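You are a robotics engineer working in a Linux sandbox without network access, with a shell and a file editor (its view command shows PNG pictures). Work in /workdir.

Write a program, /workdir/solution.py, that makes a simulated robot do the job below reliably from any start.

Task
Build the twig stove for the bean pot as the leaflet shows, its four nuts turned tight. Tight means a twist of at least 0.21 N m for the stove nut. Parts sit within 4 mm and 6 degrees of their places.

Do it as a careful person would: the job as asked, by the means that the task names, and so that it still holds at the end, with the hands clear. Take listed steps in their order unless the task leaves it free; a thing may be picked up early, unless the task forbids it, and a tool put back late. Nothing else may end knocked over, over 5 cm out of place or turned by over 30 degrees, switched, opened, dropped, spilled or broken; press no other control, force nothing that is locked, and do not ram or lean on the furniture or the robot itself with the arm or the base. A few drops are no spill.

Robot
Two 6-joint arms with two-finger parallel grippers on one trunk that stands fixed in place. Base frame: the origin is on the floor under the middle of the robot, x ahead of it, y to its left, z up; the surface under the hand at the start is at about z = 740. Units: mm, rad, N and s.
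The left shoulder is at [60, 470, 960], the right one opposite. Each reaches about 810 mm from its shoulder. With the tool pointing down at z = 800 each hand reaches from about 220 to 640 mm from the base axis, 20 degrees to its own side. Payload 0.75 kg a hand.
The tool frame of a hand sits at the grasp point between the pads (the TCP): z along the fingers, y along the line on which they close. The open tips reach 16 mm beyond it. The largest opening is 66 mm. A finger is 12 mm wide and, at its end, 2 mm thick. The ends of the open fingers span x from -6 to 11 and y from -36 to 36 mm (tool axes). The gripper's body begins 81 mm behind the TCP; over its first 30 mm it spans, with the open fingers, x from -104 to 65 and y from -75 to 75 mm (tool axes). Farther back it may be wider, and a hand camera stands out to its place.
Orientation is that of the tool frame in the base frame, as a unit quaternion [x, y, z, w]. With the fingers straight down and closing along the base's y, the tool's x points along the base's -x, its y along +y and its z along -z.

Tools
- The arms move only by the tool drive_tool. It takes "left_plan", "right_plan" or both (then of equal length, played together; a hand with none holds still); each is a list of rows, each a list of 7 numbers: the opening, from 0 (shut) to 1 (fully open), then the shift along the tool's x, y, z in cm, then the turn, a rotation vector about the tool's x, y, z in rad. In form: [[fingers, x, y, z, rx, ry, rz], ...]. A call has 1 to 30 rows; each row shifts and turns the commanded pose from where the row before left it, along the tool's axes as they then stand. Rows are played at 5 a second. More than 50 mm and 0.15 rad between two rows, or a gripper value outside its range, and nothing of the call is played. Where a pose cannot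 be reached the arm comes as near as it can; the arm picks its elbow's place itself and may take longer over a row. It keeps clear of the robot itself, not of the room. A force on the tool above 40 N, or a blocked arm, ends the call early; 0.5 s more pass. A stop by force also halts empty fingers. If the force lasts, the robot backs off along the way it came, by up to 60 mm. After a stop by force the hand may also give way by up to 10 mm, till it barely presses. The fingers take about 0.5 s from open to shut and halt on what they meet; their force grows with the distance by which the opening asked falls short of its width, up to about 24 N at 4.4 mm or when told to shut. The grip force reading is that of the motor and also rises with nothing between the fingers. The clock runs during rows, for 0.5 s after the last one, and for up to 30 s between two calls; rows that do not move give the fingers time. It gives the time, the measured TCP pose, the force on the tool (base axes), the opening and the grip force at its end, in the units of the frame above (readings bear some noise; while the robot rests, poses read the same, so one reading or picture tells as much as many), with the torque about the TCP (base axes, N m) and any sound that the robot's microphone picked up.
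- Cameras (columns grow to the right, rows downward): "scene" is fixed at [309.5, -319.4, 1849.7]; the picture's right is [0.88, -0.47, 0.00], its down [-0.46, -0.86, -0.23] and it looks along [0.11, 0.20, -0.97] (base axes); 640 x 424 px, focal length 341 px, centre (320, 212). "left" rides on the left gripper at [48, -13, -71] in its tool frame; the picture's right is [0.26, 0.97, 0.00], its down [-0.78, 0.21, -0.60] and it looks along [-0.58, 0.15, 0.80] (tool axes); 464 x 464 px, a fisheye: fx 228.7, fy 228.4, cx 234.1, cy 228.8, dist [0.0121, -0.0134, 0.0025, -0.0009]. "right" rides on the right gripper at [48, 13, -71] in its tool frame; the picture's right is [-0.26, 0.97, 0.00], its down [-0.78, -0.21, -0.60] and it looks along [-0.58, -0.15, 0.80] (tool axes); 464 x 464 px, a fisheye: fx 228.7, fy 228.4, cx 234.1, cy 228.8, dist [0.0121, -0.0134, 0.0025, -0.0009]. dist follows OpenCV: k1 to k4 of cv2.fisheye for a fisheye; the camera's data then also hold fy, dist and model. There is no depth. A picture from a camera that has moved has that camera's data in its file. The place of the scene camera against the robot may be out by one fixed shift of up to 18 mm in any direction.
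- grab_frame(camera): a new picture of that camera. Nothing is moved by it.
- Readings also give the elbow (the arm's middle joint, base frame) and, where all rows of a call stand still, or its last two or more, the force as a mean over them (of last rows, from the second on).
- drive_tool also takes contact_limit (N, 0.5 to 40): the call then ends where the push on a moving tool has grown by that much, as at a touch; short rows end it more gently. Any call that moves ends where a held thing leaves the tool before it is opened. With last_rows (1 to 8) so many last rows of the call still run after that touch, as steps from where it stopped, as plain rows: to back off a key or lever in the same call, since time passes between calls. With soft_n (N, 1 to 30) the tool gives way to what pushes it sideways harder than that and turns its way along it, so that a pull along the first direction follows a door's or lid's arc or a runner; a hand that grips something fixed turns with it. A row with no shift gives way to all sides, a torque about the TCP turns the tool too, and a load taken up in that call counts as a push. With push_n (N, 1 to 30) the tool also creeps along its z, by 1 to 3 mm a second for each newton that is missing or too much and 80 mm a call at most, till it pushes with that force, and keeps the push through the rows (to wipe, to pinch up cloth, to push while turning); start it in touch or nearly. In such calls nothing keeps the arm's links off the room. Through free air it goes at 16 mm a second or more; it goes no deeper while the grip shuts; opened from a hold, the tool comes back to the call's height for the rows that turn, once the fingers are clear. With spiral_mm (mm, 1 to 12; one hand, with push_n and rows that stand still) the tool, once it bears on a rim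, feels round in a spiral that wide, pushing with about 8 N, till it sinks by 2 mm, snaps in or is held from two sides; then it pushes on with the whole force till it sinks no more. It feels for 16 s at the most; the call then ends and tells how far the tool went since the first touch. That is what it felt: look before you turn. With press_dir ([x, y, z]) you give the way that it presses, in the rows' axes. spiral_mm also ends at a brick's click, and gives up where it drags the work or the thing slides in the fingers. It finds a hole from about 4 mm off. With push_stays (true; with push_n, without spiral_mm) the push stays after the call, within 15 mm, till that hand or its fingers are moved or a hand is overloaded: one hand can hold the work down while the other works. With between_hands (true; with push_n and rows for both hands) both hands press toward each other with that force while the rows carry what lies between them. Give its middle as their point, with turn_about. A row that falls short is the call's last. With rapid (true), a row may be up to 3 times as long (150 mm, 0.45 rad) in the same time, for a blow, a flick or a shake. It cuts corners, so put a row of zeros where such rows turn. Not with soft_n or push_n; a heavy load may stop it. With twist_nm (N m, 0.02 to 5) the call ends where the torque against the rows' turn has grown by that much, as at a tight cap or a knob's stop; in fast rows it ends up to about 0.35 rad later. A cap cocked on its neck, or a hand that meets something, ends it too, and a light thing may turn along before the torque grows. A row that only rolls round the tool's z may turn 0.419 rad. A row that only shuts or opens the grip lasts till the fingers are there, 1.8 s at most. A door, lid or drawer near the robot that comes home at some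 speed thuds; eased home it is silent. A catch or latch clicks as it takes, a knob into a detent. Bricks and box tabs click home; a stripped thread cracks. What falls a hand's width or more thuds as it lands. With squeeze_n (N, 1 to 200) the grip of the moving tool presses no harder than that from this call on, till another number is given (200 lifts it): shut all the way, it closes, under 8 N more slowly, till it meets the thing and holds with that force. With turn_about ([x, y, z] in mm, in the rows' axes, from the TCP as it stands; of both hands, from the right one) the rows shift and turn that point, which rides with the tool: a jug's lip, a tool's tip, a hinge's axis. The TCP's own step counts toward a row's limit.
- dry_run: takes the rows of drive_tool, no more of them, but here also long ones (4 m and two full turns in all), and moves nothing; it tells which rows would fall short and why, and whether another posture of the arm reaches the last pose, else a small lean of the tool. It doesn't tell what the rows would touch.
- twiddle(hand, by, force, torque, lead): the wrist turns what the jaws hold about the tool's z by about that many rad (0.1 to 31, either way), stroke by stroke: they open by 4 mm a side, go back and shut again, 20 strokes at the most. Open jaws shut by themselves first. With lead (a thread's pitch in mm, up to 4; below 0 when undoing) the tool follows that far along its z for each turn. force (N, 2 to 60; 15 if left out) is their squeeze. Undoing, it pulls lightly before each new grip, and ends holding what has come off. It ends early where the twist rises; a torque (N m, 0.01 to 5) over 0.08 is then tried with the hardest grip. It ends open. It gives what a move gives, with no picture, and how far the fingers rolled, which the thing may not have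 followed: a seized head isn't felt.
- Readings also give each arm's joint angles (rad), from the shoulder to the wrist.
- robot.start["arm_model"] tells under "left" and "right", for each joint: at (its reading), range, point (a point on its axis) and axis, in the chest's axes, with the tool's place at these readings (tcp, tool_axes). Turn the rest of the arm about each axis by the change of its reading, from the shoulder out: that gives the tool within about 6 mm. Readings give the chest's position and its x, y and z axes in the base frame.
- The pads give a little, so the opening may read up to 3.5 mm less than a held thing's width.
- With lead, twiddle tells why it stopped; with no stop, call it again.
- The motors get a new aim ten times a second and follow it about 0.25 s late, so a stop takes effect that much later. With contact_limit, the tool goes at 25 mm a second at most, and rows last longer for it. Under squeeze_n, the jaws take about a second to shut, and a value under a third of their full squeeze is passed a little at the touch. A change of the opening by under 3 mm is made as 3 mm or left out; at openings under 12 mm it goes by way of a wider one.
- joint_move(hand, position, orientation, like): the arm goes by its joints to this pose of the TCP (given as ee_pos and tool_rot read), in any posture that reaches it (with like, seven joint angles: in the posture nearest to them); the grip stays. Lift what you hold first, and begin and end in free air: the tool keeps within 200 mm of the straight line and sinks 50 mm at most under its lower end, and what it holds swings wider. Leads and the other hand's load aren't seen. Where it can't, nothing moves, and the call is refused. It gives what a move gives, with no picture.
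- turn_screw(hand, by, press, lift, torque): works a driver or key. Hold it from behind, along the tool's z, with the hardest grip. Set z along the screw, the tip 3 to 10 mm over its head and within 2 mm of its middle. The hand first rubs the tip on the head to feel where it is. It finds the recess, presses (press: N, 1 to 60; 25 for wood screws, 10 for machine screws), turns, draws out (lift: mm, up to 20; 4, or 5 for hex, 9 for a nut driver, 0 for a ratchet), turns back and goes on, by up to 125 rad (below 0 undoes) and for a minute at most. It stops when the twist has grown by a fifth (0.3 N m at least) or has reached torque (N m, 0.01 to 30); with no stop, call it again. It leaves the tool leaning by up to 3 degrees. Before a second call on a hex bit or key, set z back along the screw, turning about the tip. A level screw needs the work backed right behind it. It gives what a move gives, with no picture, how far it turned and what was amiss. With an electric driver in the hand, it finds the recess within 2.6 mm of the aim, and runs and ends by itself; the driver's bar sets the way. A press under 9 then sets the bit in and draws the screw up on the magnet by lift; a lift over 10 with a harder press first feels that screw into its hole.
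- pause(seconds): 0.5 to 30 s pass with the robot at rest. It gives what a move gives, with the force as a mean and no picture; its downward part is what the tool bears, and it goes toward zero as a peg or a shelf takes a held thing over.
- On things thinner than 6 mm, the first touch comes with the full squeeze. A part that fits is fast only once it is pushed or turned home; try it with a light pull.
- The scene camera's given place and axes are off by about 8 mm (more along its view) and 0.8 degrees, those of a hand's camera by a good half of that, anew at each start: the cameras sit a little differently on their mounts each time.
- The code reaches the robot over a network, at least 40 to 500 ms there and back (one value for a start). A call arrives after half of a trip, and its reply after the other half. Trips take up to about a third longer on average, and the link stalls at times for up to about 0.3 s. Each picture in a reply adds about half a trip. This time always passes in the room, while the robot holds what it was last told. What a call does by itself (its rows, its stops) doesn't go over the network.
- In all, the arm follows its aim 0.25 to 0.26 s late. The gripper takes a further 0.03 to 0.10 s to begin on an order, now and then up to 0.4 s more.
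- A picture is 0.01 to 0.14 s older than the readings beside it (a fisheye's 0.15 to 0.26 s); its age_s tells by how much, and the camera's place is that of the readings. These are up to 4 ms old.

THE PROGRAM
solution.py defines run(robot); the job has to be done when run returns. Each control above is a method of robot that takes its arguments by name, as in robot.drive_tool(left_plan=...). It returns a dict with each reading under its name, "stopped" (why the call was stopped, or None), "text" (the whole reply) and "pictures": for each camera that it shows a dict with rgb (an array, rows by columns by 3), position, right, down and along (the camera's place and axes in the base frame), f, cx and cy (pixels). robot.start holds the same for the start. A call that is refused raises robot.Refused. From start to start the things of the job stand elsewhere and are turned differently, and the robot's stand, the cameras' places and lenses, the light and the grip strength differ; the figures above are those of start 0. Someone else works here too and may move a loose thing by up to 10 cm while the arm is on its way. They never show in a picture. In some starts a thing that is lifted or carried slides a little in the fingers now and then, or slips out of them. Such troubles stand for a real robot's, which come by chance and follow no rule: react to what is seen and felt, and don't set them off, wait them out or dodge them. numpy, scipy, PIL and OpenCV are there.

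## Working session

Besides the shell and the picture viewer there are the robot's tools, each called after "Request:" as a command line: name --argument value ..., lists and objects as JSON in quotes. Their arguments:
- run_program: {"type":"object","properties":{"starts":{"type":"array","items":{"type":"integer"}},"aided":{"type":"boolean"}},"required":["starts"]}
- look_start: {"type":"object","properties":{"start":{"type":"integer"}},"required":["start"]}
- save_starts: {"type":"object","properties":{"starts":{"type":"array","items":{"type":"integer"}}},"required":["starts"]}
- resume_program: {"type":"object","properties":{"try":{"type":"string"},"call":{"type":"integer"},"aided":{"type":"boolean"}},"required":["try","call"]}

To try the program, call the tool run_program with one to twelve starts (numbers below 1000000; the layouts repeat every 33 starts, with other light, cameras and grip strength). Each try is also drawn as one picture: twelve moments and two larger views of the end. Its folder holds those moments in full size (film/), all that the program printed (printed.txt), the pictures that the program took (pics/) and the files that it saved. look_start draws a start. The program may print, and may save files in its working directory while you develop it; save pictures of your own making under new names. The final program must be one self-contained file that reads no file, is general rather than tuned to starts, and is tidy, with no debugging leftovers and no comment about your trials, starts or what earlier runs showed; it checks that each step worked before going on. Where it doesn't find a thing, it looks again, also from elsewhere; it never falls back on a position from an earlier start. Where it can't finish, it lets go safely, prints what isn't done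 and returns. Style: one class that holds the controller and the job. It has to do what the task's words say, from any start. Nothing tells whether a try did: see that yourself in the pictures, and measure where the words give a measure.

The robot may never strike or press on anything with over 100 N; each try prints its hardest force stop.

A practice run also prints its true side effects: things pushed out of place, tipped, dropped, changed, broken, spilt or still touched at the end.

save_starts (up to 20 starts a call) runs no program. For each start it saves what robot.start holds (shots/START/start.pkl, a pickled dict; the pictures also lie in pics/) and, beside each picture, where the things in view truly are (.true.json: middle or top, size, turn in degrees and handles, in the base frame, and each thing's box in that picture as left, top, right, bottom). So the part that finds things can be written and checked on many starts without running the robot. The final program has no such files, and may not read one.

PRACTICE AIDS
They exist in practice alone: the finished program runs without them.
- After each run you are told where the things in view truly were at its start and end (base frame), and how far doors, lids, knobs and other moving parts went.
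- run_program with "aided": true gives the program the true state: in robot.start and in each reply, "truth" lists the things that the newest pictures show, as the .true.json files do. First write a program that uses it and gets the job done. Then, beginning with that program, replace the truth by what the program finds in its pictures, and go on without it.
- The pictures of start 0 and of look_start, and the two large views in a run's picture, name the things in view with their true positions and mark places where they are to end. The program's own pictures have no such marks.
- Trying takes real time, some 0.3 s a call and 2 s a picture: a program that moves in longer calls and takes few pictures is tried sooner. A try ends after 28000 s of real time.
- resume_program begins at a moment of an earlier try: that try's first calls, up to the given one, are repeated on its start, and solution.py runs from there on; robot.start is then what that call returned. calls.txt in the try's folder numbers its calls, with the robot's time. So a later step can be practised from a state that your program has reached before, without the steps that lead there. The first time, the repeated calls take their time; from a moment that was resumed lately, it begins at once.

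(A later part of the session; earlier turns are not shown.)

```bash
cd /workdir/dev; cat src/d_vision.py src/d_wsearch.py src/f_calib.py
```

```text
# ---------------------------------------------------------------------------------- pictures

class Picture:
    """A camera's picture and its edges; `frame` is the pose of the camera."""

    DIRECTIONS = 8
    CONTRAST = 0.025
    PINHOLE = (1 / 3, 2 / 15, 17 / 315, 62 / 2835)

    def __init__(self, data):
        rgb = np.asarray(data["rgb"], np.float32)
        self.rgb = np.asarray(data["rgb"], np.uint8) #DEV
        axes = np.array([data["right"], data["down"], data["along"]]).T
        self.frame = pose(data["position"], Rotation.from_matrix(axes).as_matrix())
        self.focal = np.array([data["f"], data.get("fy", data["f"])], np.float32)
        self.centre = np.array([data["cx"], data["cy"]], np.float32)
        self.bend = np.float32([*data.get("dist", self.PINHOLE)[::-1], 1])
        rows, columns = np.indices(rgb.shape[:2])
        self.clear = np.hypot(columns - self.centre[0], rows - self.centre[1]) < 1.065 * self.focal[0]
        self.clear[[0, 1, -2, -1]] = self.clear[:, [0, 1, -2, -1]] = False
        self.shade = cv2.GaussianBlur(np.log(rgb + 60), (0, 0), 0.6)
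        self.arm = self.joints = None

    @property
    def eye(self):
        return self.frame[:3, 3]

    def cover(self, corners):
        """Masks what a convex piece with these corners hides."""
        depth = unit(corners.mean(0))
        flat = corners / (corners @ depth)[:, None]
        rim = flat[cv2.convexHull(np.float32(np.cross(flat, depth)[:, :2]), returnPoints=False)[:, 0]]
        rim = np.linspace(rim, np.roll(rim, -1, 0), 6, endpoint=False, axis=1).reshape(-1, 3)
        border = [np.round(self.pixels(rim)).astype(np.int32)]
        hidden = cv2.fillPoly(np.zeros(self.clear.shape, np.uint8), border, 1)
        self.clear &= cv2.polylines(hidden, border, True, 1, 5) == 0

    def pixels(self, points):
        """Where points of the camera's frame show."""
        aside = np.sqrt(points[..., 0] ** 2 + points[..., 1] ** 2 + 1e-12)
        angle = np.arctan2(aside, points[..., 2])
        scale = angle * np.polyval(self.bend, np.minimum(angle, 1.4) ** 2) / aside
        return points[..., :2] * scale[..., None] * self.focal + self.centre

    def cells(self, pixels):
        rows, columns = self.clear.shape
        return (np.clip(pixels[..., 1] + 0.5, 0, rows - 1).astype(int),
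                np.clip(pixels[..., 0] + 0.5, 0, columns - 1).astype(int))

    def shows(self, points, things=()):
        """Which points of the base frame are in view."""
        shown = self.clear[self.cells(self.pixels(carry(inverse(self.frame), points)))]
        shown[shown] = ~screened(points[shown], self.eye, things)
        return shown

    def _worth(self, strength):
        return strength ** 2 / (strength ** 2 + self.CONTRAST ** 2)

    @cached_property
    def edge_nearness(self):
        """For each direction, a map that is high on edges that face that way and fades off them."""
        across = cv2.Sobel(self.shade, -1, 1, 0, scale=1 / 8)
        down = cv2.Sobel(self.shade, -1, 0, 1, scale=1 / 8)
        mean = np.full((1, 3), 1 / 3)
        xx, yy, xy = (cv2.transform(a * b, mean) for a, b in ((across, across), (down, down), (across, down)))
        strength, facing = np.sqrt(xx + yy), np.arctan2(2 * xy, xx - yy) / 2
        rows, columns = np.indices(strength.shape, np.float32)
        dx, dy = np.cos(facing), np.sin(facing)
        beside = np.maximum(cv2.remap(strength, columns + dx, rows + dy, cv2.INTER_LINEAR),
                            cv2.remap(strength, columns - dx, rows - dy, cv2.INTER_LINEAR))
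        crest = (strength >= beside) & self.clear
        worth, facing = self._worth(strength[crest]), facing[crest]
        kernels = [cv2.getStructuringElement(kind, (3, 3)) for kind in (cv2.MORPH_CROSS, cv2.MORPH_RECT)]
        maps = np.zeros((self.DIRECTIONS, *strength.shape), np.float32)
        for index, layer in enumerate(maps):
            layer[crest] = worth * np.cos(facing - index * np.pi / self.DIRECTIONS) ** 8
            for kernel in kernels * 3:
                np.maximum(layer, 0.72 * cv2.dilate(layer, kernel), out=layer)
        maps[:, ~self.clear] = 0.2
        return maps

    def enclosure(self, known):
        """A map that is high inside small closed outlines, other than those of the known things."""
        explained = np.zeros(self.edge_nearness.shape, np.uint8)
        for thing in known:
            trace = Trace(self, thing.shape, thing.pose, [other for other in known if other is not thing], 3000)
            explained[(trace.facing, *self.cells(self.pixels(carry(trace.back @ thing.pose, trace.points))))] = 1
        explained |= np.roll(explained, 1, 0) | np.roll(explained, -1, 0)
        narrow, long = [], []
        for index, layer in enumerate(self.edge_nearness):
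            layer = np.maximum(layer - 0.3, 0) / 0.7 * (cv2.dilate(explained[index], np.ones((7, 7))) == 0)
            way, sides = rotation(Z * index * np.pi / self.DIRECTIONS)[:2, 0], []
            for reach in (15, -15, 26, -26):
                ends = np.round(26 + np.outer([2 * np.sign(reach), reach], way)).astype(int).tolist()
                sides.append(cv2.dilate(layer, cv2.line(np.zeros((53, 53), np.uint8), *ends, 1)).clip(0))
            narrow.append(np.sqrt(sides[0] * sides[1]))
            long.append((sides[2] + sides[3]) / 2)
        return np.sqrt(cv2.GaussianBlur(np.max(narrow * np.roll(long, self.DIRECTIONS // 2, 0), 0), (0, 0), 1.5))

    def edges_across(self, pixels, normals, reach):
        """Offsets and worth of the edges that cross each normal within so many pixels."""
        offsets = np.arange(-reach - 1, reach + 1.1, 0.5)
        line = pixels[:, None] + offsets[:, None] * normals[:, None]
        aside = (normals[:, ::-1] * [1.2, -1.2])[:, None]
        left, middle, right = (cv2.remap(self.shade, (line + side * aside).astype(np.float32), None, cv2.INTER_CUBIC)
                               for side in (-1, 0, 1))
        profile = (left + middle + right) / 3
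        strength = norm(profile[:, 2:] - profile[:, :-2]) / 3 ** 0.5
        skew = norm(right - left)[:, 2:-2] / 3 ** 0.5 / 2.4
        before, peak, after = strength[:, :-2], strength[:, 1:-1], strength[:, 2:]
        crest = (peak > before) & (peak >= after) & (skew < 0.7 * peak) & self.clear[self.cells(line[:, 2:-2])]
        worth = self._worth(peak) * crest * (peak / (strength.max(1, keepdims=True) + 1e-9)) ** 0.3
        places = offsets[2:-2] + crest * 0.25 * (after - before) / np.maximum(2 * peak - before - after, 1e-9)
        best = np.argsort(-worth, axis=1)[:, :3]
        return np.take_along_axis(places, best, 1), np.take_along_axis(worth, best, 1)


class Trace:
    """Evenly spread points of as much of a shape's outline as a picture can show."""

    def __init__(self, picture, shape, frame, others, most):
        self.picture, self.back = picture, inverse(picture.frame)
        eye, seen = carry(inverse(frame), picture.eye), self.back @ frame
        points, runs = shape.outline(eye)
        pixels = picture.pixels(carry(seen, points))
        strokes = picture.pixels(carry(seen, points + runs)) - pixels
        lengths = norm(strokes) * picture.clear[picture.cells(pixels)]
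        spacing = max(2.0, lengths.sum() / most)
        chosen = np.diff(np.floor(np.cumsum(np.minimum(lengths, spacing)) / spacing), prepend=0) > 0
        chosen[chosen] = ~shape.hides(points[chosen], eye)
        chosen[chosen] = ~screened(carry(frame, points[chosen]), picture.eye, others)
        self.points, self.runs = points[chosen], runs[chosen]
        self.length = np.maximum(lengths[chosen], spacing).sum()
        facing = np.arctan2(-strokes[chosen, 0], strokes[chosen, 1]) / np.pi
        self.facing = np.round(facing * picture.DIRECTIONS).astype(int) % picture.DIRECTIONS

    def __len__(self):
        return len(self.points)

    def nearness(self, frames):
        """For each of some poses near the trace's own, how near its points lie to edges, summed up."""
        pixels = self.picture.pixels(carry_all(np.float32(self.back @ frames), np.float32(self.points)))
        return self.picture.edge_nearness[(self.facing, *self.picture.cells(pixels))].sum(1)

    def project(self, frame):
        """Pixels and normals of the points, and how the pixels move with the pose."""
        frame = self.back @ frame
        seen = carry(frame, self.points)
        pixels = self.picture.pixels(seen)
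        slope = np.stack([self.picture.pixels(seen + 0.01 * axis) - pixels for axis in frame[:3, :3].T], -1) * 100
        along = unit(np.einsum("nij,nj->ni", slope, self.runs))
        return pixels, along[:, ::-1] * [1, -1], np.concatenate([slope, np.cross(self.points[:, None], slope)], 2)

    def edges(self, frame, reach):
        """How the points move across the outline with the pose, and the edges that lie that way.

        At a short reach, an edge counts only for the line of the outline that it is nearest to.
        """
        pixels, normals, motion = self.project(frame)
        motion = np.einsum("ni,nij->nj", normals, motion)
        places, worth = self.picture.edges_across(pixels, normals, reach)
        if reach <= 3:
            pixels, normals = np.float32(pixels), np.float32(normals)
            tangents = normals[:, ::-1] * np.float32([1, -1])
            across, along = (ways @ pixels.T - (ways * pixels).sum(1, keepdims=True) for ways in (normals, tangents))
            across *= (np.abs(along) < 0.6 * self.length / len(self)) & (np.abs(normals @ normals.T) > 0.9)
            worth *= places < 0.6 * np.where(across > 0.8, across, np.inf).min(1, keepdims=True)
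            worth *= places > 0.6 * np.where(across < -0.8, across, -np.inf).max(1, keepdims=True)
        return motion, places, worth


class Match:
    """A shape's pose as fitted to pictures.

    `share` is how much of its visible outline lies on their edges, `length` that outline's length
    in pixels, `information` what the pictures alone tell of the pose, and `surprise` how far the
    pose is from the one expected, in squared deviations.
    """

    def __init__(self, frame, share=0.0, length=0.0, information=np.zeros((6, 6)), surprise=0.0):
        self.pose, self.share, self.length = frame, share, length
        self.information, self.surprise = information, surprise

    @property
    def merit(self):
        return self.share - 0.002 * self.surprise


class Fit:
    """Fits a shape to the edges of some pictures, near a guess of its pose with a given covariance."""

    def __init__(self, pictures, shape, guess, spread, others=()):
        self.pictures, self.shape, self.others = pictures, shape, others
        self.guess, self.spread, self.firmness = guess, spread, np.linalg.inv(spread)

    def _traces(self, frame, most):
        most = max(100, most / max(1, len(self.pictures)))
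        traces = (Trace(picture, self.shape, frame, self.others, most) for picture in self.pictures)
        return [trace for trace in traces if len(trace) >= 10]

    def _search(self, traces, count):
        """Promising poses, by annealed random search."""
        random, total = np.random.default_rng(0), sum(map(len, traces))
        root = np.linalg.cholesky(self.spread)
        scaled = np.vstack([trace.project(self.guess)[2] for trace in traces]).reshape(-1, 6) @ root
        sizes, ways = np.linalg.eigh(scaled.T @ scaled / total)
        sizes, root = np.sqrt(np.maximum(sizes, 1e-9)), root @ ways

        def frames(draws):
            changes = draws @ root.T
            return self.guess @ poses(changes[:, :3], Rotation.from_rotvec(changes[:, 3:]).as_matrix())

        def scores(draws):
            tried = frames(draws)
            return sum(trace.nearness(tried) for trace in traces) / total - 0.002 * (draws ** 2).sum(1)

        draws = random.normal(size=(int(np.clip(12 * np.prod(1 + sizes / 2), 200, 2500)), 6))
        draws[0] = 0
        values = scores(draws)
        for keep, tries, stride in ((24, 16, 3.0), (14, 20, 2.0), (8, 24, 1.2), (count, 30, 0.7)):
            leaders = []
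            for index in np.argsort(-values)[:200]:
                if len(leaders) < keep and (norm((draws[leaders] - draws[index]) * sizes) > 2.5).all():
                    leaders.append(index)
            steps = random.normal(size=(len(leaders), tries, 6)) * np.minimum(0.6 * stride / sizes, 0.6)
            steps[:, 0] = 0
            trials = draws[leaders, None] + steps
            values = scores(trials.reshape(-1, 6)).reshape(-1, tries)
            draws, values = trials[np.arange(len(leaders)), values.argmax(1)], values.max(1)
        return list(frames(draws[values > 0.8 * values.max() - 0.01]))

    def _settle(self, traces, frame, widths):
        """Draws the outline onto the nearest edges, heeding ever nearer ones."""
        edges = [trace.edges(frame, round(2 * widths[0] + 1)) for trace in traces]
        motion, places, worth = (np.vstack(column) for column in zip(*edges))
        before, change = to_change(inverse(self.guess) @ frame), np.zeros(6)
        trust = min(1.0, 150 / len(places)) / 0.6 ** 2
        for width in widths:
            misses = places - (motion @ change)[:, None]
            likely = worth * np.exp(-0.5 * (misses / width) ** 2)
            weights = likely / (likely.sum(1, keepdims=True) + 0.15) * trust
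            information = motion.T @ (weights.sum(1)[:, None] * motion)
            pull = motion.T @ (weights * misses).sum(1) - self.firmness @ (before + change)
            change = change + np.linalg.solve(information + self.firmness, pull)
        share = (worth * np.exp(-0.5 * ((places - (motion @ change)[:, None]) / 0.9) ** 2)).max(1).mean()
        length, total = sum(trace.length for trace in traces), before + change
        return Match(frame @ from_change(change), share, length, information, total @ self.firmness @ total)

    def best(self, rivals=4):
        """The best match, after so many rival poses have been followed up."""
        few, traces = self._traces(self.guess, 220), self._traces(self.guess, 450)
        if not few or not traces:
            return Match(self.guess)
        starts = self._search(few, rivals) + [self.guess]
        best = max((self._settle(traces, start, (2, 2, 1.5, 1.5, 1, 1, 1)) for start in starts), key=merit)
        traces = self._traces(best.pose, 900)
        if not traces:
            return Match(self.guess)
        for widths in ((1.5, 1.5, 1.2, 1, 1), (1, 0.8, 0.7, 0.7), (0.7, 0.7, 0.7)):
            best = self._settle(traces, best.pose, widths)
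        return best


def merit(match):
    return match.merit


def scan(pictures, shape, stances, places, others=(), most=60):
    """Tries each stance of the shape at all of some neighbouring places; gives scores and poses, best first."""
    found = []
    for stance in stances:
        frames = poses(places + stance[:3, 3], stance[:3, :3])
        traces = [Trace(picture, shape, pose(places.mean(0)) @ stance, others, most) for picture in pictures]
        scores = sum(trace.nearness(frames) for trace in traces) / (sum(map(len, traces)) + 10)
        found.append((scores.max(), frames[scores.argmax()]))
    return sorted(found, key=lambda pair: -pair[0])


def nearest_views(pictures, point, things, count=4):
    showing = [picture for picture in pictures if picture.shows(point[None], things)[0]]
    return sorted(showing, key=lambda picture: norm(picture.eye - point))[:count]


class Search:
    """Looks for loose parts on and around the board, in pictures from several sides."""

    AREA, STEP = (-260, 260, -540, 540), 4
    DECKS = {BOARD: 0, BASE: 20, TOP: 3}

    def __init__(self, pictures, board, known):
        self.pictures, self.board, self.known = pictures, board, list(known)
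        self.spots = carry(board.pose, grid(*self.AREA, self.STEP))
        self.layout = (self.AREA[1] - self.AREA[0]) // self.STEP + 1, -1
        self.views = np.zeros(len(self.spots))
        self.wanted, self.leads = [], []

    def ground(self, points):
        """The height of what a thing would lie on at each of these points."""
        heights = np.full(len(points), TABLE)
        for thing in self.known:
            if thing.shape in self.DECKS:
                local, (low, high) = carry(inverse(thing.pose), points)[:, :2], thing.shape.bounds[:, :2]
                over = ((local > low) & (local < high)).all(1)
                heights = np.maximum(heights, over * (thing.pose[2, 3] + self.DECKS[thing.shape]))
        return heights

    def peaks(self, values, places, size, count, least):
        values = cv2.GaussianBlur(values.reshape(self.layout), (0, 0), size / self.STEP).ravel()
        found = []
        while len(found) < count and values.max() > least:
            found.append(places[values.argmax()])
            values[norm(places - found[-1]) < 18 + 2 * size] = 0
        return found

    def hints(self, size, count):
        """The likeliest places of unknown things of this size."""
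        outlined = [thing for thing in self.known if thing.kind or thing.shape in self.DECKS]
        self.spots[:, 2] = self.ground(self.spots)
        points = np.vstack([self.spots + height * Z for height in (10, 20, 30)])
        votes, views = np.zeros(len(points)), np.zeros(len(points))
        for picture in self.pictures:
            weights = np.clip((450 - norm(points - picture.eye)) / 130, 0, 1)
            shown = (weights > 0) & (points[:, 0] > 195)
            shown[shown] = picture.shows(points[shown], self.known)
            cells = picture.cells(picture.pixels(carry(inverse(picture.frame), points[shown])))
            votes[shown] += weights[shown] * picture.enclosure(outlined)[cells]
            views[shown] += weights[shown]
        self.views = views.reshape(3, -1).mean(0)
        votes = (votes / (views + 0.4)).reshape(3, -1) ** 2
        return self.peaks(votes.max(0), self.spots + np.outer(10 + 10 * votes.argmax(0), Z), size, count, 0.02)

    def blind_spots(self, margin, count):
        """The places that the pictures show least, of those within the margin around the board."""
        around = BOARD.distance(carry(inverse(self.board.pose), self.spots)) < margin
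        unseen = np.clip(2 - self.views, 0, 2) ** 2 * around * (self.spots[:, 0] > 195)
        return self.peaks(unseen, self.spots + 15 * Z, 35, count, 0.1)

    def identify(self, kind, place):
        """The best match of such a part about this place, in any of its stances."""
        pictures = nearest_views(self.pictures, place, self.known)
        if not pictures:
            return Match(pose(place))
        reach = 0.55 * kind.shape.radius
        offsets = grid(-reach, reach, -reach, reach, 3 if kind.small else 4)
        heights = self.ground(place + 1.5 * offsets)
        places = np.vstack([offsets + (*place[:2], height)
                            for height in np.linspace(heights.min(), heights.max(), 3 if np.ptp(heights) else 1)])
        guesses = scan(pictures[:3], kind.shape, kind.stances, places, self.near(place), 50 if kind.small else 150)
        spread = doubt(2, 7, pose(kind.shape.middle))
        return max((Fit(pictures, kind.shape, guess, spread, self.near(place)).best(2)
                    for score, guess in guesses[:3] if score >= 0.85 * guesses[0][0]), key=merit)

    def near(self, place):
        return [thing for thing in self.known if gap_at(place, [thing]) < 90]

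    def accept(self, kind, match, least):
        """Takes a match for a wanted part if its share is good enough and it lies where nothing else does."""
        part = Thing(kind.shape, match.pose, kind)
        fits = (kind in self.wanted and match.share > least and match.length > 100
                and not any(other.kind and norm(other.middle - part.middle) < 20 for other in self.known)
                and part.middle[2] > TABLE and gap_at(part.middle, self.known) > 2
                and clearance(part.pose[None], kind.shape.balls, self.known)[0] > -7)
        self.log.append((kind.name, match.share, match.length, part.middle, fits)) #DEV
        if fits:
            part.pose = raised(part.pose, max(0, TABLE - carry(part.pose, kind.shape.balls[:, :3])[:, 2].min()))
            self.known.append(part)
            self.wanted.remove(kind)
        return fits

    def find(self, kinds, least):
        """As many parts of this list of kinds as the pictures show; `least` is the share that will do at a pinch."""
        self.wanted, before = list(kinds), len(self.known)
        self.log = [] #DEV
        large = [kind for kind in STEPS[::-1] if kind in kinds and not kind.small]
        racked, weak = [Thing(kind.shape, self.board.pose @ rack, kind) for kind in large for rack in kind.racks], []
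        for guess in racked:
            others = [thing for thing in self.known[:before] + racked if norm(thing.middle - guess.middle) > 15]
            pictures = nearest_views(self.pictures, carry(guess.pose, (guess.shape.bounds[1] + 2) * Z), others)
            weak.append((guess.kind, Fit(pictures, guess.shape, guess.pose, doubt((3, 3, 1), 2), others).best()))
            self.accept(*weak[-1], 0.55 if guess.kind in (PANS, GRATES) else 0.42)
        for group in [[kind] for kind in large] + [[kind for kind in STEPS if kind.small]]:
            if set(group) & set(self.wanted):
                for place in self.hints(*((4, 10 + len(self.wanted)) if group[0].small else (22, 7))):
                    matches = [(kind, self.identify(kind, place)) for kind in group if kind in self.wanted]
                    if matches:
                        weak.append(max(matches, key=lambda pair: pair[1].merit))
                        self.accept(*weak[-1], 0.56)
                for kind, match in sorted(weak, key=lambda pair: -pair[1].merit):
                    if kind in group and not self.accept(kind, match, least if kind.small else min(least, 0.48)) and kind in self.wanted:
                        self.leads.append(carry(match.pose, kind.shape.middle))
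        self.leads = [lead for lead in self.leads if gap_at(lead, self.known) > 3]
        return self.known[before:]


class Calibration:
    """Finds the arms' errors and the poses of large things together, from pictures of those things."""

    def __init__(self, arms, things, spreads, common):
        """The things' poses are guessed, each with a covariance of its own and all with a common one."""
        self.arms, self.things, self.sightings = arms, things, []
        self.guesses = [thing.pose for thing in things]
        shared = np.vstack([adjoint(inverse(guess)) for guess in self.guesses])
        self.spread = block_diag(np.diag(np.tile(Arm.ERROR_SPREAD, 2) ** 2),
                                 block_diag(*spreads) + shared @ common @ shared.T)
        self.firmness = np.linalg.inv(self.spread)

    def expect(self, picture, thing):
        """How the thing's pose in the picture goes with the unknowns, and how much it scatters besides."""
        arm = picture.arm
        tool = arm.tool_at(picture.joints)
        picture.frame = tool @ arm.mount
        motion = arm.jacobian(picture.joints + arm.bend(picture.joints), carry(inverse(tool), thing.pose[:3, 3]))
        motion = -np.kron(np.eye(2), thing.pose[:3, :3].T) @ motion
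        slope = np.zeros((6, len(self.spread)))
        first, second = 10 * self.arms.index(arm), 20 + 6 * self.things.index(thing)
        slope[:, first:first + 10] = np.hstack([motion, (motion * arm.burden(picture.joints))[:, 1:5]])
        slope[:, second:second + 6] = np.eye(6)
        return slope, doubt(0.7, 0.17, inverse(thing.pose) @ picture.frame)

    def seek(self, picture, thing, others):
        slope, scatter = self.expect(picture, thing)
        spread = slope @ self.spread @ slope.T + 4 * scatter
        return Fit([picture], thing.shape, thing.pose, spread, [other for other in others if other is not thing]).best()

    def learn(self, picture, thing, match):
        """Takes in a match, if it is a clear one."""
        if match.share > 0.33 and match.length > 450:
            blur = 4 * np.linalg.inv(match.information + 1e-4 * np.eye(6))
            self.sightings.append((picture, thing, inverse(picture.frame) @ match.pose, blur))
            self.solve()
            self.solve()

    def solve(self):
        state = np.concatenate([arm.errors for arm in self.arms] + [
            to_change(inverse(guess) @ thing.pose) for thing, guess in zip(self.things, self.guesses)])
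        information, pull = self.firmness.copy(), -self.firmness @ state
        self.misses = []
        for picture, thing, seen, blur in self.sightings:
            slope, scatter = self.expect(picture, thing)
            miss, weight = to_change(inverse(thing.pose) @ picture.frame @ seen), np.linalg.inv(blur + scatter)
            self.misses.append(miss @ weight @ miss)
            if len(self.misses) < len(self.sightings):
                weight /= 1 + (self.misses[-1] / 25) ** 2
            information += slope.T @ weight @ slope
            pull += slope.T @ weight @ miss
        self.spread = np.linalg.inv(information)
        change = self.spread @ pull
        for arm, part in zip(self.arms, change[:20].reshape(2, 10)):
            arm.errors = arm.errors + part
        for thing, part in zip(self.things, change[20:].reshape(-1, 6)):
            thing.pose = thing.pose @ from_change(part)
```

```bash
cd /workdir/dev; cat dv.py an.py sm.py lg.py v.py z.py q18.py; cat /workdir/solution.py
```

```text
"""development wrapper: logging, checkpoints"""
import os
os.environ['OPENBLAS_NUM_THREADS']='1'
import pickle,time,sys,traceback
import numpy as np
np.set_printoptions(precision=2,suppress=True,linewidth=200)
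from lib import *
import pk
class Tap:
    def __init__(s,robot): s._r=robot;s.start=robot.start;s.Refused=robot.Refused;s.n=0;s.last=robot.start;s.truth=robot.start.get('truth');s.f=open('replies.pkl','wb');s.data=None
    def __getattr__(s,k):
        def call(**kw):
            s.n+=1;r=getattr(s._r,k)(**kw)
            if 'left_ee_pos' in r: s.last=r
            if r.get('truth'): s.truth=r['truth']
            if k=='grab_frame': s.data=list(r['pictures'].values())[0]
            pickle.dump((s.n,k,kw,{a:b for a,b in r.items() if a!='pictures'}),s.f);s.f.flush()
            return r
        return call
def extra(r):
    return ' / '.join(l for l in r['text'].split('\n') if not l.startswith(('time:','chest','left_','right_')) and 'joints allow' not in l)
class Dev(StoveBuilder):
    def __init__(s,robot):
        s._log=open('log.txt','w');s._np=0;os.makedirs('looks',exist_ok=True);s._mv=open('moves.pkl','wb');s._mk=open('marks.pkl','wb')
        super().__init__(Tap(robot))
    def note(s,*a):
        print('[%d %.0f]'%(s.robot.n,s.robot.last['time']),*[round(float(x),2) if isinstance(x,(float,np.floating)) else x for x in a],file=s._log,flush=True)
    def say(s,*a): s.note('*',*a)
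    def keep(s,p):
        p.n=s.robot.n
        pickle.dump(dict(data=s.robot.data,side=p.arm.side,joints=p.joints,width=p.arm.width,errors=p.arm.errors,mount=p.arm.mount,truth=s.robot.truth),open('looks/%04d.pkl'%s.robot.n,'wb'))
    def mark(s,p,shape,m):
        pickle.dump((p.n,shape,inverse(p.frame)@m.pose,m.share),s._mk);s._mk.flush()
    def read(s,r):
        super().read(r)
        pickle.dump((s.robot.n,[(a.command,a.joints,a.lead,a.width,a.force) for a in s.arms]),s._mv);s._mv.flush()
        if s.robot.n and extra(r): s.note('TEXT',extra(r))
        return r
    def checkpoint(s,name):
        pickle.dump({k:v for k,v in s.__dict__.items() if k[0]!='_' and k!='robot'},open('ck_%d.pkl'%s.robot.n,'wb'));s.note('CHECKPOINT',name)
    def restore(s,path):
        s.__dict__.update(pickle.load(open('/workdir/runs/'+path,'rb')));s.robot.n=int(path.split('_')[-1][:-4]);s.read(s.robot.start)
        for a in s.arms:
            if not hasattr(a,'target'): a.target=a.joints;a.trim=np.zeros(3);a.lead=np.zeros(6)

    def go_on(s,upto=None):
        todo=[k for k in STEPS[:upto] for _ in range(len(k.seats)-sum(p.fitted for p in s.parts if p.kind is k))]
        print([k.name for k in s.assemble(todo)]);s.persist(s.finish,4)
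"""offline analysis of Dev runs"""
from mv import *
def rdir(run): return glob.glob(f'/workdir/runs/{run:03d}_*' if isinstance(run,int) else f'/workdir/runs/{run[0]:03d}_start{run[1]}')[0]
def lookn(run): return [int(f[-8:-4]) for f in sorted(glob.glob(rdir(run)+'/looks/*.pkl'))]
def look(run,n,arms=None):
    d=pickle.load(open(rdir(run)+'/looks/%04d.pkl'%n,'rb'));p=Picture(d['data']);a=Arm(d['side']);a.errors=d['errors'];a.mount=d['mount'];a.joints=d['joints'];a.width=d['width']
    if arms: b=arms[d['side']=='right'];a.errors=b.errors;a.mount=b.mount
    p.arm=a;p.joints=d['joints'];p.frame=a.tool@a.mount;p.n=n;p.truth=d['truth']
    for piece in Hand(d['width']).pieces(): p.cover(carry(inverse(a.mount),piece))
    return p
def stream(path):
    f=open(path,'rb');o=[]
    try:
        while 1: o.append(pickle.load(f))
    except Exception: return o
def ck(run,n=None):
    fs=sorted(glob.glob(rdir(run)+'/ck_*.pkl'),key=lambda f:int(f.split('_')[-1][:-4]))
    return pickle.load(open(fs[-1] if n is None else fs[0] if n==0 else rdir(run)+'/ck_%d.pkl'%n,'rb'))
def lab(im,t):
    im=np.ascontiguousarray(im).copy();cv2.putText(im,str(t),(4,18),0,.6,(255,255,0),2);return im
def surveys():
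    o={}
    for d in sorted(glob.glob('/workdir/runs/*/ck_*.pkl')):
        r,s=d.split('/')[-2].split('_start')
        if 19<=int(r)<=23: o[int(s)]=(int(r),int(s))
    return [o[k] for k in sorted(o)]
def filepic(f):
    d=json.load(open(f[:-4]+'.json'));d['rgb']=cv2.imread(f)[...,::-1];return Picture(d)
def survey(r,pics=True):
    c=ck(r);b=StoveBuilder.__new__(StoveBuilder);b.step=None;b.setbacks=0;b.__dict__.update(c);b.note=b.say=lambda *a:None
    for t,s in zip(b.fixtures,(TABLE_TOP,STAND,BOARD,BASE,LEAFLET,WALL_AND_SILL)): t.shape=s
    aside=min(b.board.pose[1,3],-18)
    if len(b.fixtures)<6: b.fixtures.append(Thing(WALL_AND_SILL,pose(Y*aside)))
    for a in b.arms: a.__dict__.update({**Arm(a.side).__dict__,**{k:v for k,v in a.__dict__.items() if k!='home'}})
    b.right.elbow_room=20-aside
    return b,[look(r,n,b.arms) for n in lookn(r)] if pics else None
def truths(r):
    seen={}
    for n,k,kw,rep in stream(rdir(r)+'/replies.pkl'):
        for t in rep.get('truth') or []:
            if not any(u['name']==t['name'] and norm(np.subtract(u['centre'],t['centre']))<6 for u in seen.values()): seen[len(seen)]=t
    return list(seen.values())
def state(run,n=None):
    b=StoveBuilder.__new__(StoveBuilder);b.__dict__.update(ck(run,n));b.note=b.say=lambda *a:None;b.mark=lambda *a:None
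    return b
"""sm.py RUN... : compact summary of runs"""
import sys,glob,re
for run in sys.argv[1:]:
  a=run.split(':')
  for d in sorted(glob.glob('/workdir/runs/%03d_start%s'%(int(a[0]),a[1] if len(a)>1 else '*'))):
    o=[]
    for l in open(d+'/log.txt'):
        m=re.match(r'\[(\d+) (\d+)\] (.*)',l)
        if not m: continue
        n,t,s=m.groups();w=s.split()
        if w[0]=='SETBACK': o.append('\n   !![%s] %s;'%(n,' '.join(w[1:])[:95]))
        elif w[0]=='*':
            if w[1]=='move': o.append('%s%s%.0f%s'%(w[3][0].upper() if w[3]!='bar' else 'Y',w[5][0],min(99,float(w[4])),'' if w[6]=='1' else '~'))
            elif w[1]=='inserted':
                if w[4]!='0': o.append('(x%d@%s)'%(int(w[4])+1,n))
            elif w[1]=='seated':
                if float(w[4])<.5 or float(w[5])>10: o.append('(s%s/%s@%s)'%(w[4],w[5],n))
            elif w[1]=='stroke': o.append('t%s'%w[4])
            elif w[1]=='search':
                if w[2]!='0' or w[3]!='[]': o.append('{search%s %s}'%(w[2],s.split('[')[1].split(']')[0].replace("'",'')))
            else: o.append('{%s@%s}'%(re.sub(r' +',' ',' '.join(w[1:])),n))
    print(d.split('/')[-1],t+'s',' '.join(o))
"""lg.py RUN:START a b : log lines and calls"""
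from an import *
a=sys.argv[1].split(':');r=int(a[0]) if len(a)==1 else tuple(map(int,a));lo,hi=map(int,sys.argv[2:4]);L={}
for l in open(rdir(r)+'/log.txt'):
    if l[0]=='[' and l[1].isdigit(): L.setdefault(int(l[1:].split()[0]),[]).append(' '.join(l.split()[2:])[:170])
for n,k,kw,rep in stream(rdir(r)+'/replies.pkl'):
    if lo<=n<=hi:
        o=''
        if k!='grab_frame':
            s=kw.get('hand') or ('left' if 'left_plan' in kw else 'right')
            o='%s%d %s w%s F%s '%(s[0],len(kw.get(s+'_plan',[])),np.round(rep[s+'_ee_pos']).astype(int),rep[s+'_width'],np.round(rep[s+'_ft_force']).astype(int))+(str(np.round(np.delete(rep[s+'_joint angles'],2),2)) if len(sys.argv)>4 else '')
        print(n,o+' | '.join(L.get(n,[])))
"""v.py RUN[:START] n n ... : looks with their fits drawn (n<0: none drawn)"""
from an import *
a=sys.argv[1].split(':');r=int(a[0]) if len(a)==1 else tuple(map(int,a))
ms=stream(rdir(r)+'/marks.pkl');ns=[int(x) for x in sys.argv[2:]];f=2 if len(ns)<=2 else 1.4 if len(ns)<=3 else 1;ims=[]
for n in ns:
    p=look(r,abs(n));p.rgb=np.uint8(255*(p.rgb/255.)**.75);im=up(p.rgb,f)
    for k,(m,sh,T,share) in enumerate([x for x in ms if x[0]==n]):
        tr=Trace(p,sh,p.frame@T,[],900)
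        for u in (p.pixels(carry(T,tr.points))+.5)*f-.5: cv2.circle(im,tuple(np.round(u*8).astype(int)),5,COL[k%4],-1,cv2.LINE_AA,3)
    ims.append(lab(im,abs(n)))
save('a.png',tile(ims,min(len(ns),4 if len(ns)>6 or len(ns)==4 else 3)))
"""z.py RUN[:START] K n n ... : crops round the K-th fit of each look, plain and drawn"""
from an import *
a=sys.argv[1].split(':');r=int(a[0]) if len(a)==1 else tuple(map(int,a));K=int(sys.argv[2])
ms=stream(rdir(r)+'/marks.pkl');A=[];B=[]
for n in map(int,sys.argv[3:]):
    p=look(r,n);m,sh,T,share=[x for x in ms if x[0]==n][K]
    u=p.pixels(carry(T,Trace(p,sh,p.frame@T,[],900).points));c=(u.min(0)+u.max(0))/2;h=(u.max(0)-u.min(0)).max()/2+14;S=380;f=S/2/h
    M=np.array([[f,0,S/2-f*c[0]],[0,f,S/2-f*c[1]]]);im=cv2.warpAffine(np.uint8(255*(p.rgb/255.)**.75),M,(S,S),flags=cv2.INTER_CUBIC);A.append(lab(im,n))
    for v in (u-c)*f+S/2: cv2.circle(im,tuple(np.round(v*8).astype(int)),6,COL[0],-1,cv2.LINE_AA,3)
    B.append(lab(im,round(share,2)))
save('a.png',tile(A+B,len(A)))
from an import *
from multiprocessing import Pool
def load(r):
    b,_=survey(r,0);b.parts=pickle.load(open('/tmp/parts%d.pkl'%r[1],'rb'))
    for p in b.parts: p.kind=next(k for k in STEPS if k.name==p.kind.name);p.shape=p.kind.shape;p.fitted=False
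    return b
def one(r):
    b=load(r);d=np.clip(b.base.pose[0,3]-445,0,88);d*=d>15;b.base.pose=pose(-X*d)@b.base.pose;t0=time.time()
    o='%d %d,%d'%(r[1],*b.base.pose[:2,3])
    for k in STEPS:
        o+=' '+k.name.split()[1][0].upper();b.step=k
        if not b.loose(k): continue
        for p,s in b.pairing(b.loose(k),b.seats(k))[0]:
            c,a,t,w=b.first_move(p,[s]);m=''
            if c>4.5:
                c2,a,t,w=b.first_move(p,b.relays(p,s));m='r' if c2<c else '';c=c2
            o+=' '+('%.0f'%c+m if c<99 else '-(%.0f/%.0f)'%(b.taking(p)[0].min(),b.putting(p,s).min()));p.pose=s.pose;p.fitted=True
    return o+' d=%d %ds'%(d,time.time()-t0)
if __name__=='__main__':
    for o in Pool(2).imap(one,[x for x in surveys() if (len(sys.argv)<2 or x[1] in map(int,sys.argv[1:])) and x[1]!=63]): print(o,flush=True)
import sys,time
sys.path.insert(0,'/workdir/dev')
from dv import *
import lib
lib.print=lambda *a:None
class Part(Dev):
    def assemble(s,kinds): return super().assemble(kinds[:10])
def run(robot): Part(robot).build()
```

```bash
cd /workdir/dev; python sm.py 46 | cut -c1-900; ls /workdir/runs | tail -12; ls /workdir/shots | head -50 | tr '\n' ' '
```

```text
046_start34 547s {calibrated 38 [ 6 7 17]@37} {search0 pot rest} {search1 } Yr4 
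   !![51] stopped in row 7 (right hand): the force on the tool passed its limit at 40 N (the readings are; {found twig bar 0.69 570.0 [ -2.6 -4. 6.7 -11.4 -0.7 4.1]@58} Yr4 
   !![62] stopped in row 1 (right hand): the force on the tool passed its limit at 59 N (the readings are; {found twig bar 0.68 574.0 [-4.3 -0.2 5.8 -2.7 0.4 0.8]@70} Yl99 
   !![70] no hand can take the twig bar to its place; {found twig bar 0.67 568.0 [ 0.7 -7.4 2.4 -17.3 -0.5 0.5]@78} Yr4 
   !![82] stopped in row 5 (right hand): the force on the tool passed its limit at 45 N (the readings are; {found twig bar 0.69 590.0 [-4.1 -0.2 5.5 -0.9 0.2 1.4]@89} Pl2 Gl1 Br0 Br3~ Bl0 Bl99~ 
   !![214] no hand can take the fire brick to its place; {found fire brick 0.68 690.68 [-0.4 -1.4 1. -0.3 0.2 0.5]@223} Bl99~ 
   !![223] no hand can take the fire brick to its place; {found fire brick 0.65 758.76 [-0.4 1.6 1. 0.7 -0.4 -0.5]@230} Bl99~ 
   !![230] no hand can take the fire brick to its place; {found fire brick 0.62 759.28 [ 0.9 -2. -0.8 -0.7 0.2 -0.1]@237} Bl99~ 
   !![237] no hand can take the fire brick to its place; {found fire brick 0.65 785.75 [-0.4 1.4 0.6 0.4 -0.8 -0. ]@244} Bl99~ 
   !![244] no hand can take the fire brick to its place; 
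   !![248] row 1 steps farther than a row can; nothing moved; {found fire brick 0.67 782.02 [-0.2 -0.6 -0.3 0.1 0.6 0. ]@255} Bl99~ 
   !![255] no hand can take the fire brick to its place; {found fire brick 0.67 784.08 [-0.5 1.1 0.2 0.3 0.2 -0.1]@262} Bl99~ 
   !![262] no hand can take the fire brick to its place;
046_start35 82s {calibrated 40 [5 5 7]@38}
046_start37 930s {calibrated 38 [ 4 15 27]@38} {search0 pot rest} {search1 } Pl4~ Pr1 Gr0 Br0 Br0 Br0 Wr2 
   !![205] stopped in row 7 (right hand): the held thing left the tool; the commanded pose is now the meas; {found stove wall 0.24 1860.23 [ 7.1 -12.3 5.2 -3.7 -1.3 0.6]@213} {search0 stove wall} {search1 stove wall} {search2 stove wall} {search3 stove wall} {search4 stove wall} {search5 stove wall} Wr2 Wr2 
   !![322] the stove wall can't be put down as it is held; 
   !![361] a straight move would leave the arm's reach; 
   !![367] a straight move would leave the arm's reach; 
   !![413] a straight move would leave the arm's reach; 
   !![416] the stove wall can't be put down as it is held; 
   !![419] the stove wall can't be put down as it is held; 
   !![422] the stove wall can't be put down as it is held; 
   !![425] the stove wall can't be put down as it is held; 
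   !![425] the stove wall can't be put down as it is held; 
   !![430] a pose was out of reach;
046_start42 1822s {calibrated 36 [ 5 14 30]@37} Nl5~ Nr4~ 
   !![83] the stove nut is not where it was; {found stove nut 0.32 304.0 [ 4.9 -12.3 16.7 -11.7 7.5 -8.2]@90} {draw [-85.65 -0. -0. ] 1.11 right@90} 
   !![101] stopped in row 7 (right hand): the arm was blocked; the commanded pose is now the measured one; {base 0.58 7175.5 [-14.1 3. -0.7 -0.1 -0.1 -1.8]@110} Pl5~ 
   !![112] the ash pan has moved; {found ash pan 0.61 1442.34 [ -1.8 1.1 -0.6 -10.2 1.2 -2.4]@120} Pl5~ (x2@150) 
   !![153] the ash pan is not where it was; {found ash pan 0.14 1682.28 [-0.9 -1.4 1.7 1.4 2.3 0.3]@162} Pr2 
   !![165] the ash pan has moved; {base 0.63 7034.48 [-0.3 0.3 1.2 0.1 0.1 0.2]@173} {found ash pan 0.52 1321.77 [-7.1 0.7 6.9 12.4 -9.7 -0.5]@178} Pr2 
   !![185] the fingers did not get the ash pan; {base 0.64 7207.98 [ 0.1 -0.5 -0. 0.1 0.1 0.1]@193} {found ash pan 0.41 1037.93 [-6.8 5.2 -0.9 8.1 0.9 -2.8]@197} {search0 ash pan} {search1 ash pan} {search2 ash pan} {search3 ash pan} {search4 ash pan} {search5 ash pan} {search0 ash pan} {search1 ash pan} {search2 ash pan} {search3 ash pan} {search4 ash pan} {search5 ash pan} {search6 ash pan} 
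   !![369] no ash pan was found; {base 0.61 6857.27 [-0.1 0.5 -0.2 0.1 -0. -0.2]@377} {search0 ash pan} {search1 ash pan} {search2 ash pan} {search3 ash pan} {search4 ash pan} {search5 ash pan} {search6 ash pan} 
   !![478] no ash pan was found; {base 0.57 7324.95 [ 0.1 0.7 -0.3 -0.3 -0.3 0.1]@488} {search0 ash pan} {search1 ash pan} {search2 ash pan} {search3 ash pan} {search4 ash pan} {search5 ash pan} {search6 ash pan} 
   !![582] no ash pan was found; {base 0.6 7431.7 [ 0.1 -0.4 -0.1 0.2 0.2 0.1]@591} {search0 ash pan} {search1 ash pan} {search2 ash pan} {search3 ash pan} {search4 ash pan} {search5 ash pan} {search6 ash pan} 
   !![685] no ash pan was found;
046_start43 712s {calibrated 39 [ 4 4 33]@39} Rr0~ Rr0~ {draw [-62.43 -0. -0. ] 1.31 right@90} 
   !![103] stopped in row 6 (right hand): the arm was blocked; the commanded pose is now the measured one; {base 0.66 7185.36 [ 11.4 -10.5 -0.2 -0.5 0. -2.5]@111} {draw [-20.64 -0. -0. ] 1.11 right@111} {base 0.69 6913.1 [ 0.3 -6.3 -0.1 0.1 -0.1 -2.2]@129} Pl2 Gr0 Br0 Br0 Br0 Wr2 Wr2 Wr2 Fr0 Tl0 
   !![381] stopped in row 7 (left hand): the force on the tool passed its limit at 40 N (the readings are ; 
   !![385] stopped in row 4 (left hand): the force on the tool passed its limit at 40 N (the readings are ; 
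   !![389] stopped in row 4 (left hand): the force on the tool passed its limit at 40 N (the readings are ; 
   !![393] stopped in row 3 (left hand): the force on the tool passed its limit at 40 N (the readings are ; 
   !![397] stopped in row 6 (left hand): the force on the tool passed its limit at 40 N (the readings are ; 
   !![401] stopped in row 3 (left hand): the force on the tool passed its limit at 40 N (the readings are ; 
   !![407] stopped in row 3 (left hand): the force on the tool passed its limit at 41 N (the readings are ; 
   !![411] stopped in row 4 (left hand): the force on the tool passed its limit at 40 N (the readings are ; 
   !![412] stopped in row 21 (left hand): the force on the tool passed its limit at 40 N (the readings are;
046_start51 79s {calibrated 39 [3 3 3]@43}
046_start55 740s {calibrated 35 [ 7 10 11]@38} Nr6~ Rr0~ {draw [-33.48 -0. -0. ] 1.11 right@87} {base 0.6 6840.14 [ 1.4 -0.4 -0.8 -0.2 -0.1 -0.6]@106} Pr2 Gr1 Br0 Br0 (x2@212) Br0 Wr2 Wr2 Wr2 Fr0 (x2@358) Tl3~ Tr0 
   !![392] stopped in row 5 (right hand): the force on the tool passed its limit at 40 N (the readings are; 
   !![396] stopped in row 6 (right hand): the force on the tool passed its limit at 40 N (the readings are; 
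   !![398] stopped in row 8 (right hand): the force on the tool passed its limit at 40 N (the readings are; 
   !![402] stopped in row 7 (right hand): the force on the tool passed its limit at 40 N (the readings are; 
   !![406] stopped in row 8 (right hand): the force on the tool passed its limit at 40 N (the readings are; 
   !![408] stopped in row 9 (right hand): the force on the tool passed its limit at 40 N (the readings are; 
   !![410] stopped in row 7 (right hand): the force on the tool passed its limit at 40 N (the readings are; 
   !![414] stopped in row 8 (right hand): the force on the tool passed its limit at 40 N (the readings are; 
   !![415] stopped in row 7 (right hand): the force on the tool passed its limit at 40 N (the readings are; 
   !![417] stopped in row 8 (right hand): the force on the tool passed its limit at 40 N (the readings are; 
   !![419] stopped in row 8 (right hand): the force on the tool passed its limit at 40 N (the readings are;
046_start61 799s {calibrated 37 [ 4 6 10]@38} Nl5~ Rr0~ {draw [-85.77 -0. -0. ] 1.76 left@80} 
   !![89] stopped in row 8 (left hand): the arm was blocked; the commanded pose is now the measured one; {base 0.59 7088.03 [-10.2 -13.6 0.7 0.2 -0. -6.5]@99} {draw [-51.86 -0. -0. ] 1.11 left@99} 
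   !![113] stopped in row 8 (left hand): the arm was blocked; the commanded pose is now the measured one; {base 0.58 7423.33 [-15. -5.1 -0.6 0. -0.2 0.4]@122} {draw [-20.2 -0. -0. ] 1.11 left@122} {base 0.63 7156.65 [ 0.8 -3.6 0.5 -0.2 0.2 -1. ]@141} Pl1 Gl0 Br1 Br3~ Bl0 
   !![258] the fingers did not get the fire brick; {found fire brick 0.18 644.63 [-5.4 -7.7 -2.2 -0.2 1.6 -2.2]@267} Bl0 
   !![270] the fire brick is not where it was; {base 0.52 5859.72 [-0.5 -0. -1.7 -0.3 -0.2 0.1]@278} {found fire brick 0.26 587.88 [-8.5 -9.2 -0.9 -0.7 -1.3 -3.4]@283} Bl99~ 
   !![283] no hand can take the fire brick to its place; {found fire brick 0.37 687.67 [ 9.5 -0.4 1.3 2.4 -0.1 0.9]@291} Bl99~ 
   !![291] no hand can take the fire brick to its place; {found fire brick 0.16 594.52 [ 8.3 10.1 9.1 12.8 -5.6 4.8]@298} Br3~ 
   !![300] the fire brick is not where it was; {found fire brick 0.19 895.42 [ 6.4 1.5 -2. 2.6 4.6 -4.5]@307} Br4~ 
   !![328] the fire brick is not where it was; {found fire brick 0.18 608.4 [ 9.9 -8.9 -5.5 -5.5 -1.3 0.4]@335} Bl99~ 
   !![335] no hand can take the fire brick to its place; {base 0.55 6418.03 [ 0.1 -0.3 1.4 0.4 0.2 0. ]@344} {found fire brick 0.67 130.15 [ 10.3 6.3 17.1 -0.4 -10.2 -0.7]@348} Bl2 
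   !![351] the fire brick is not where it was;
042_start36
043_start36
044_start36
045_start36
046_start34
046_start35
046_start37
046_start42
046_start43
046_start51
046_start55
046_start61
0 1 10 11 12 13 14 15 16 17 18 19 2 20 21 22 23 24 25 26 27 28 29 3 30 31 32 33 34 4 5 6 66 7 8 9 
```

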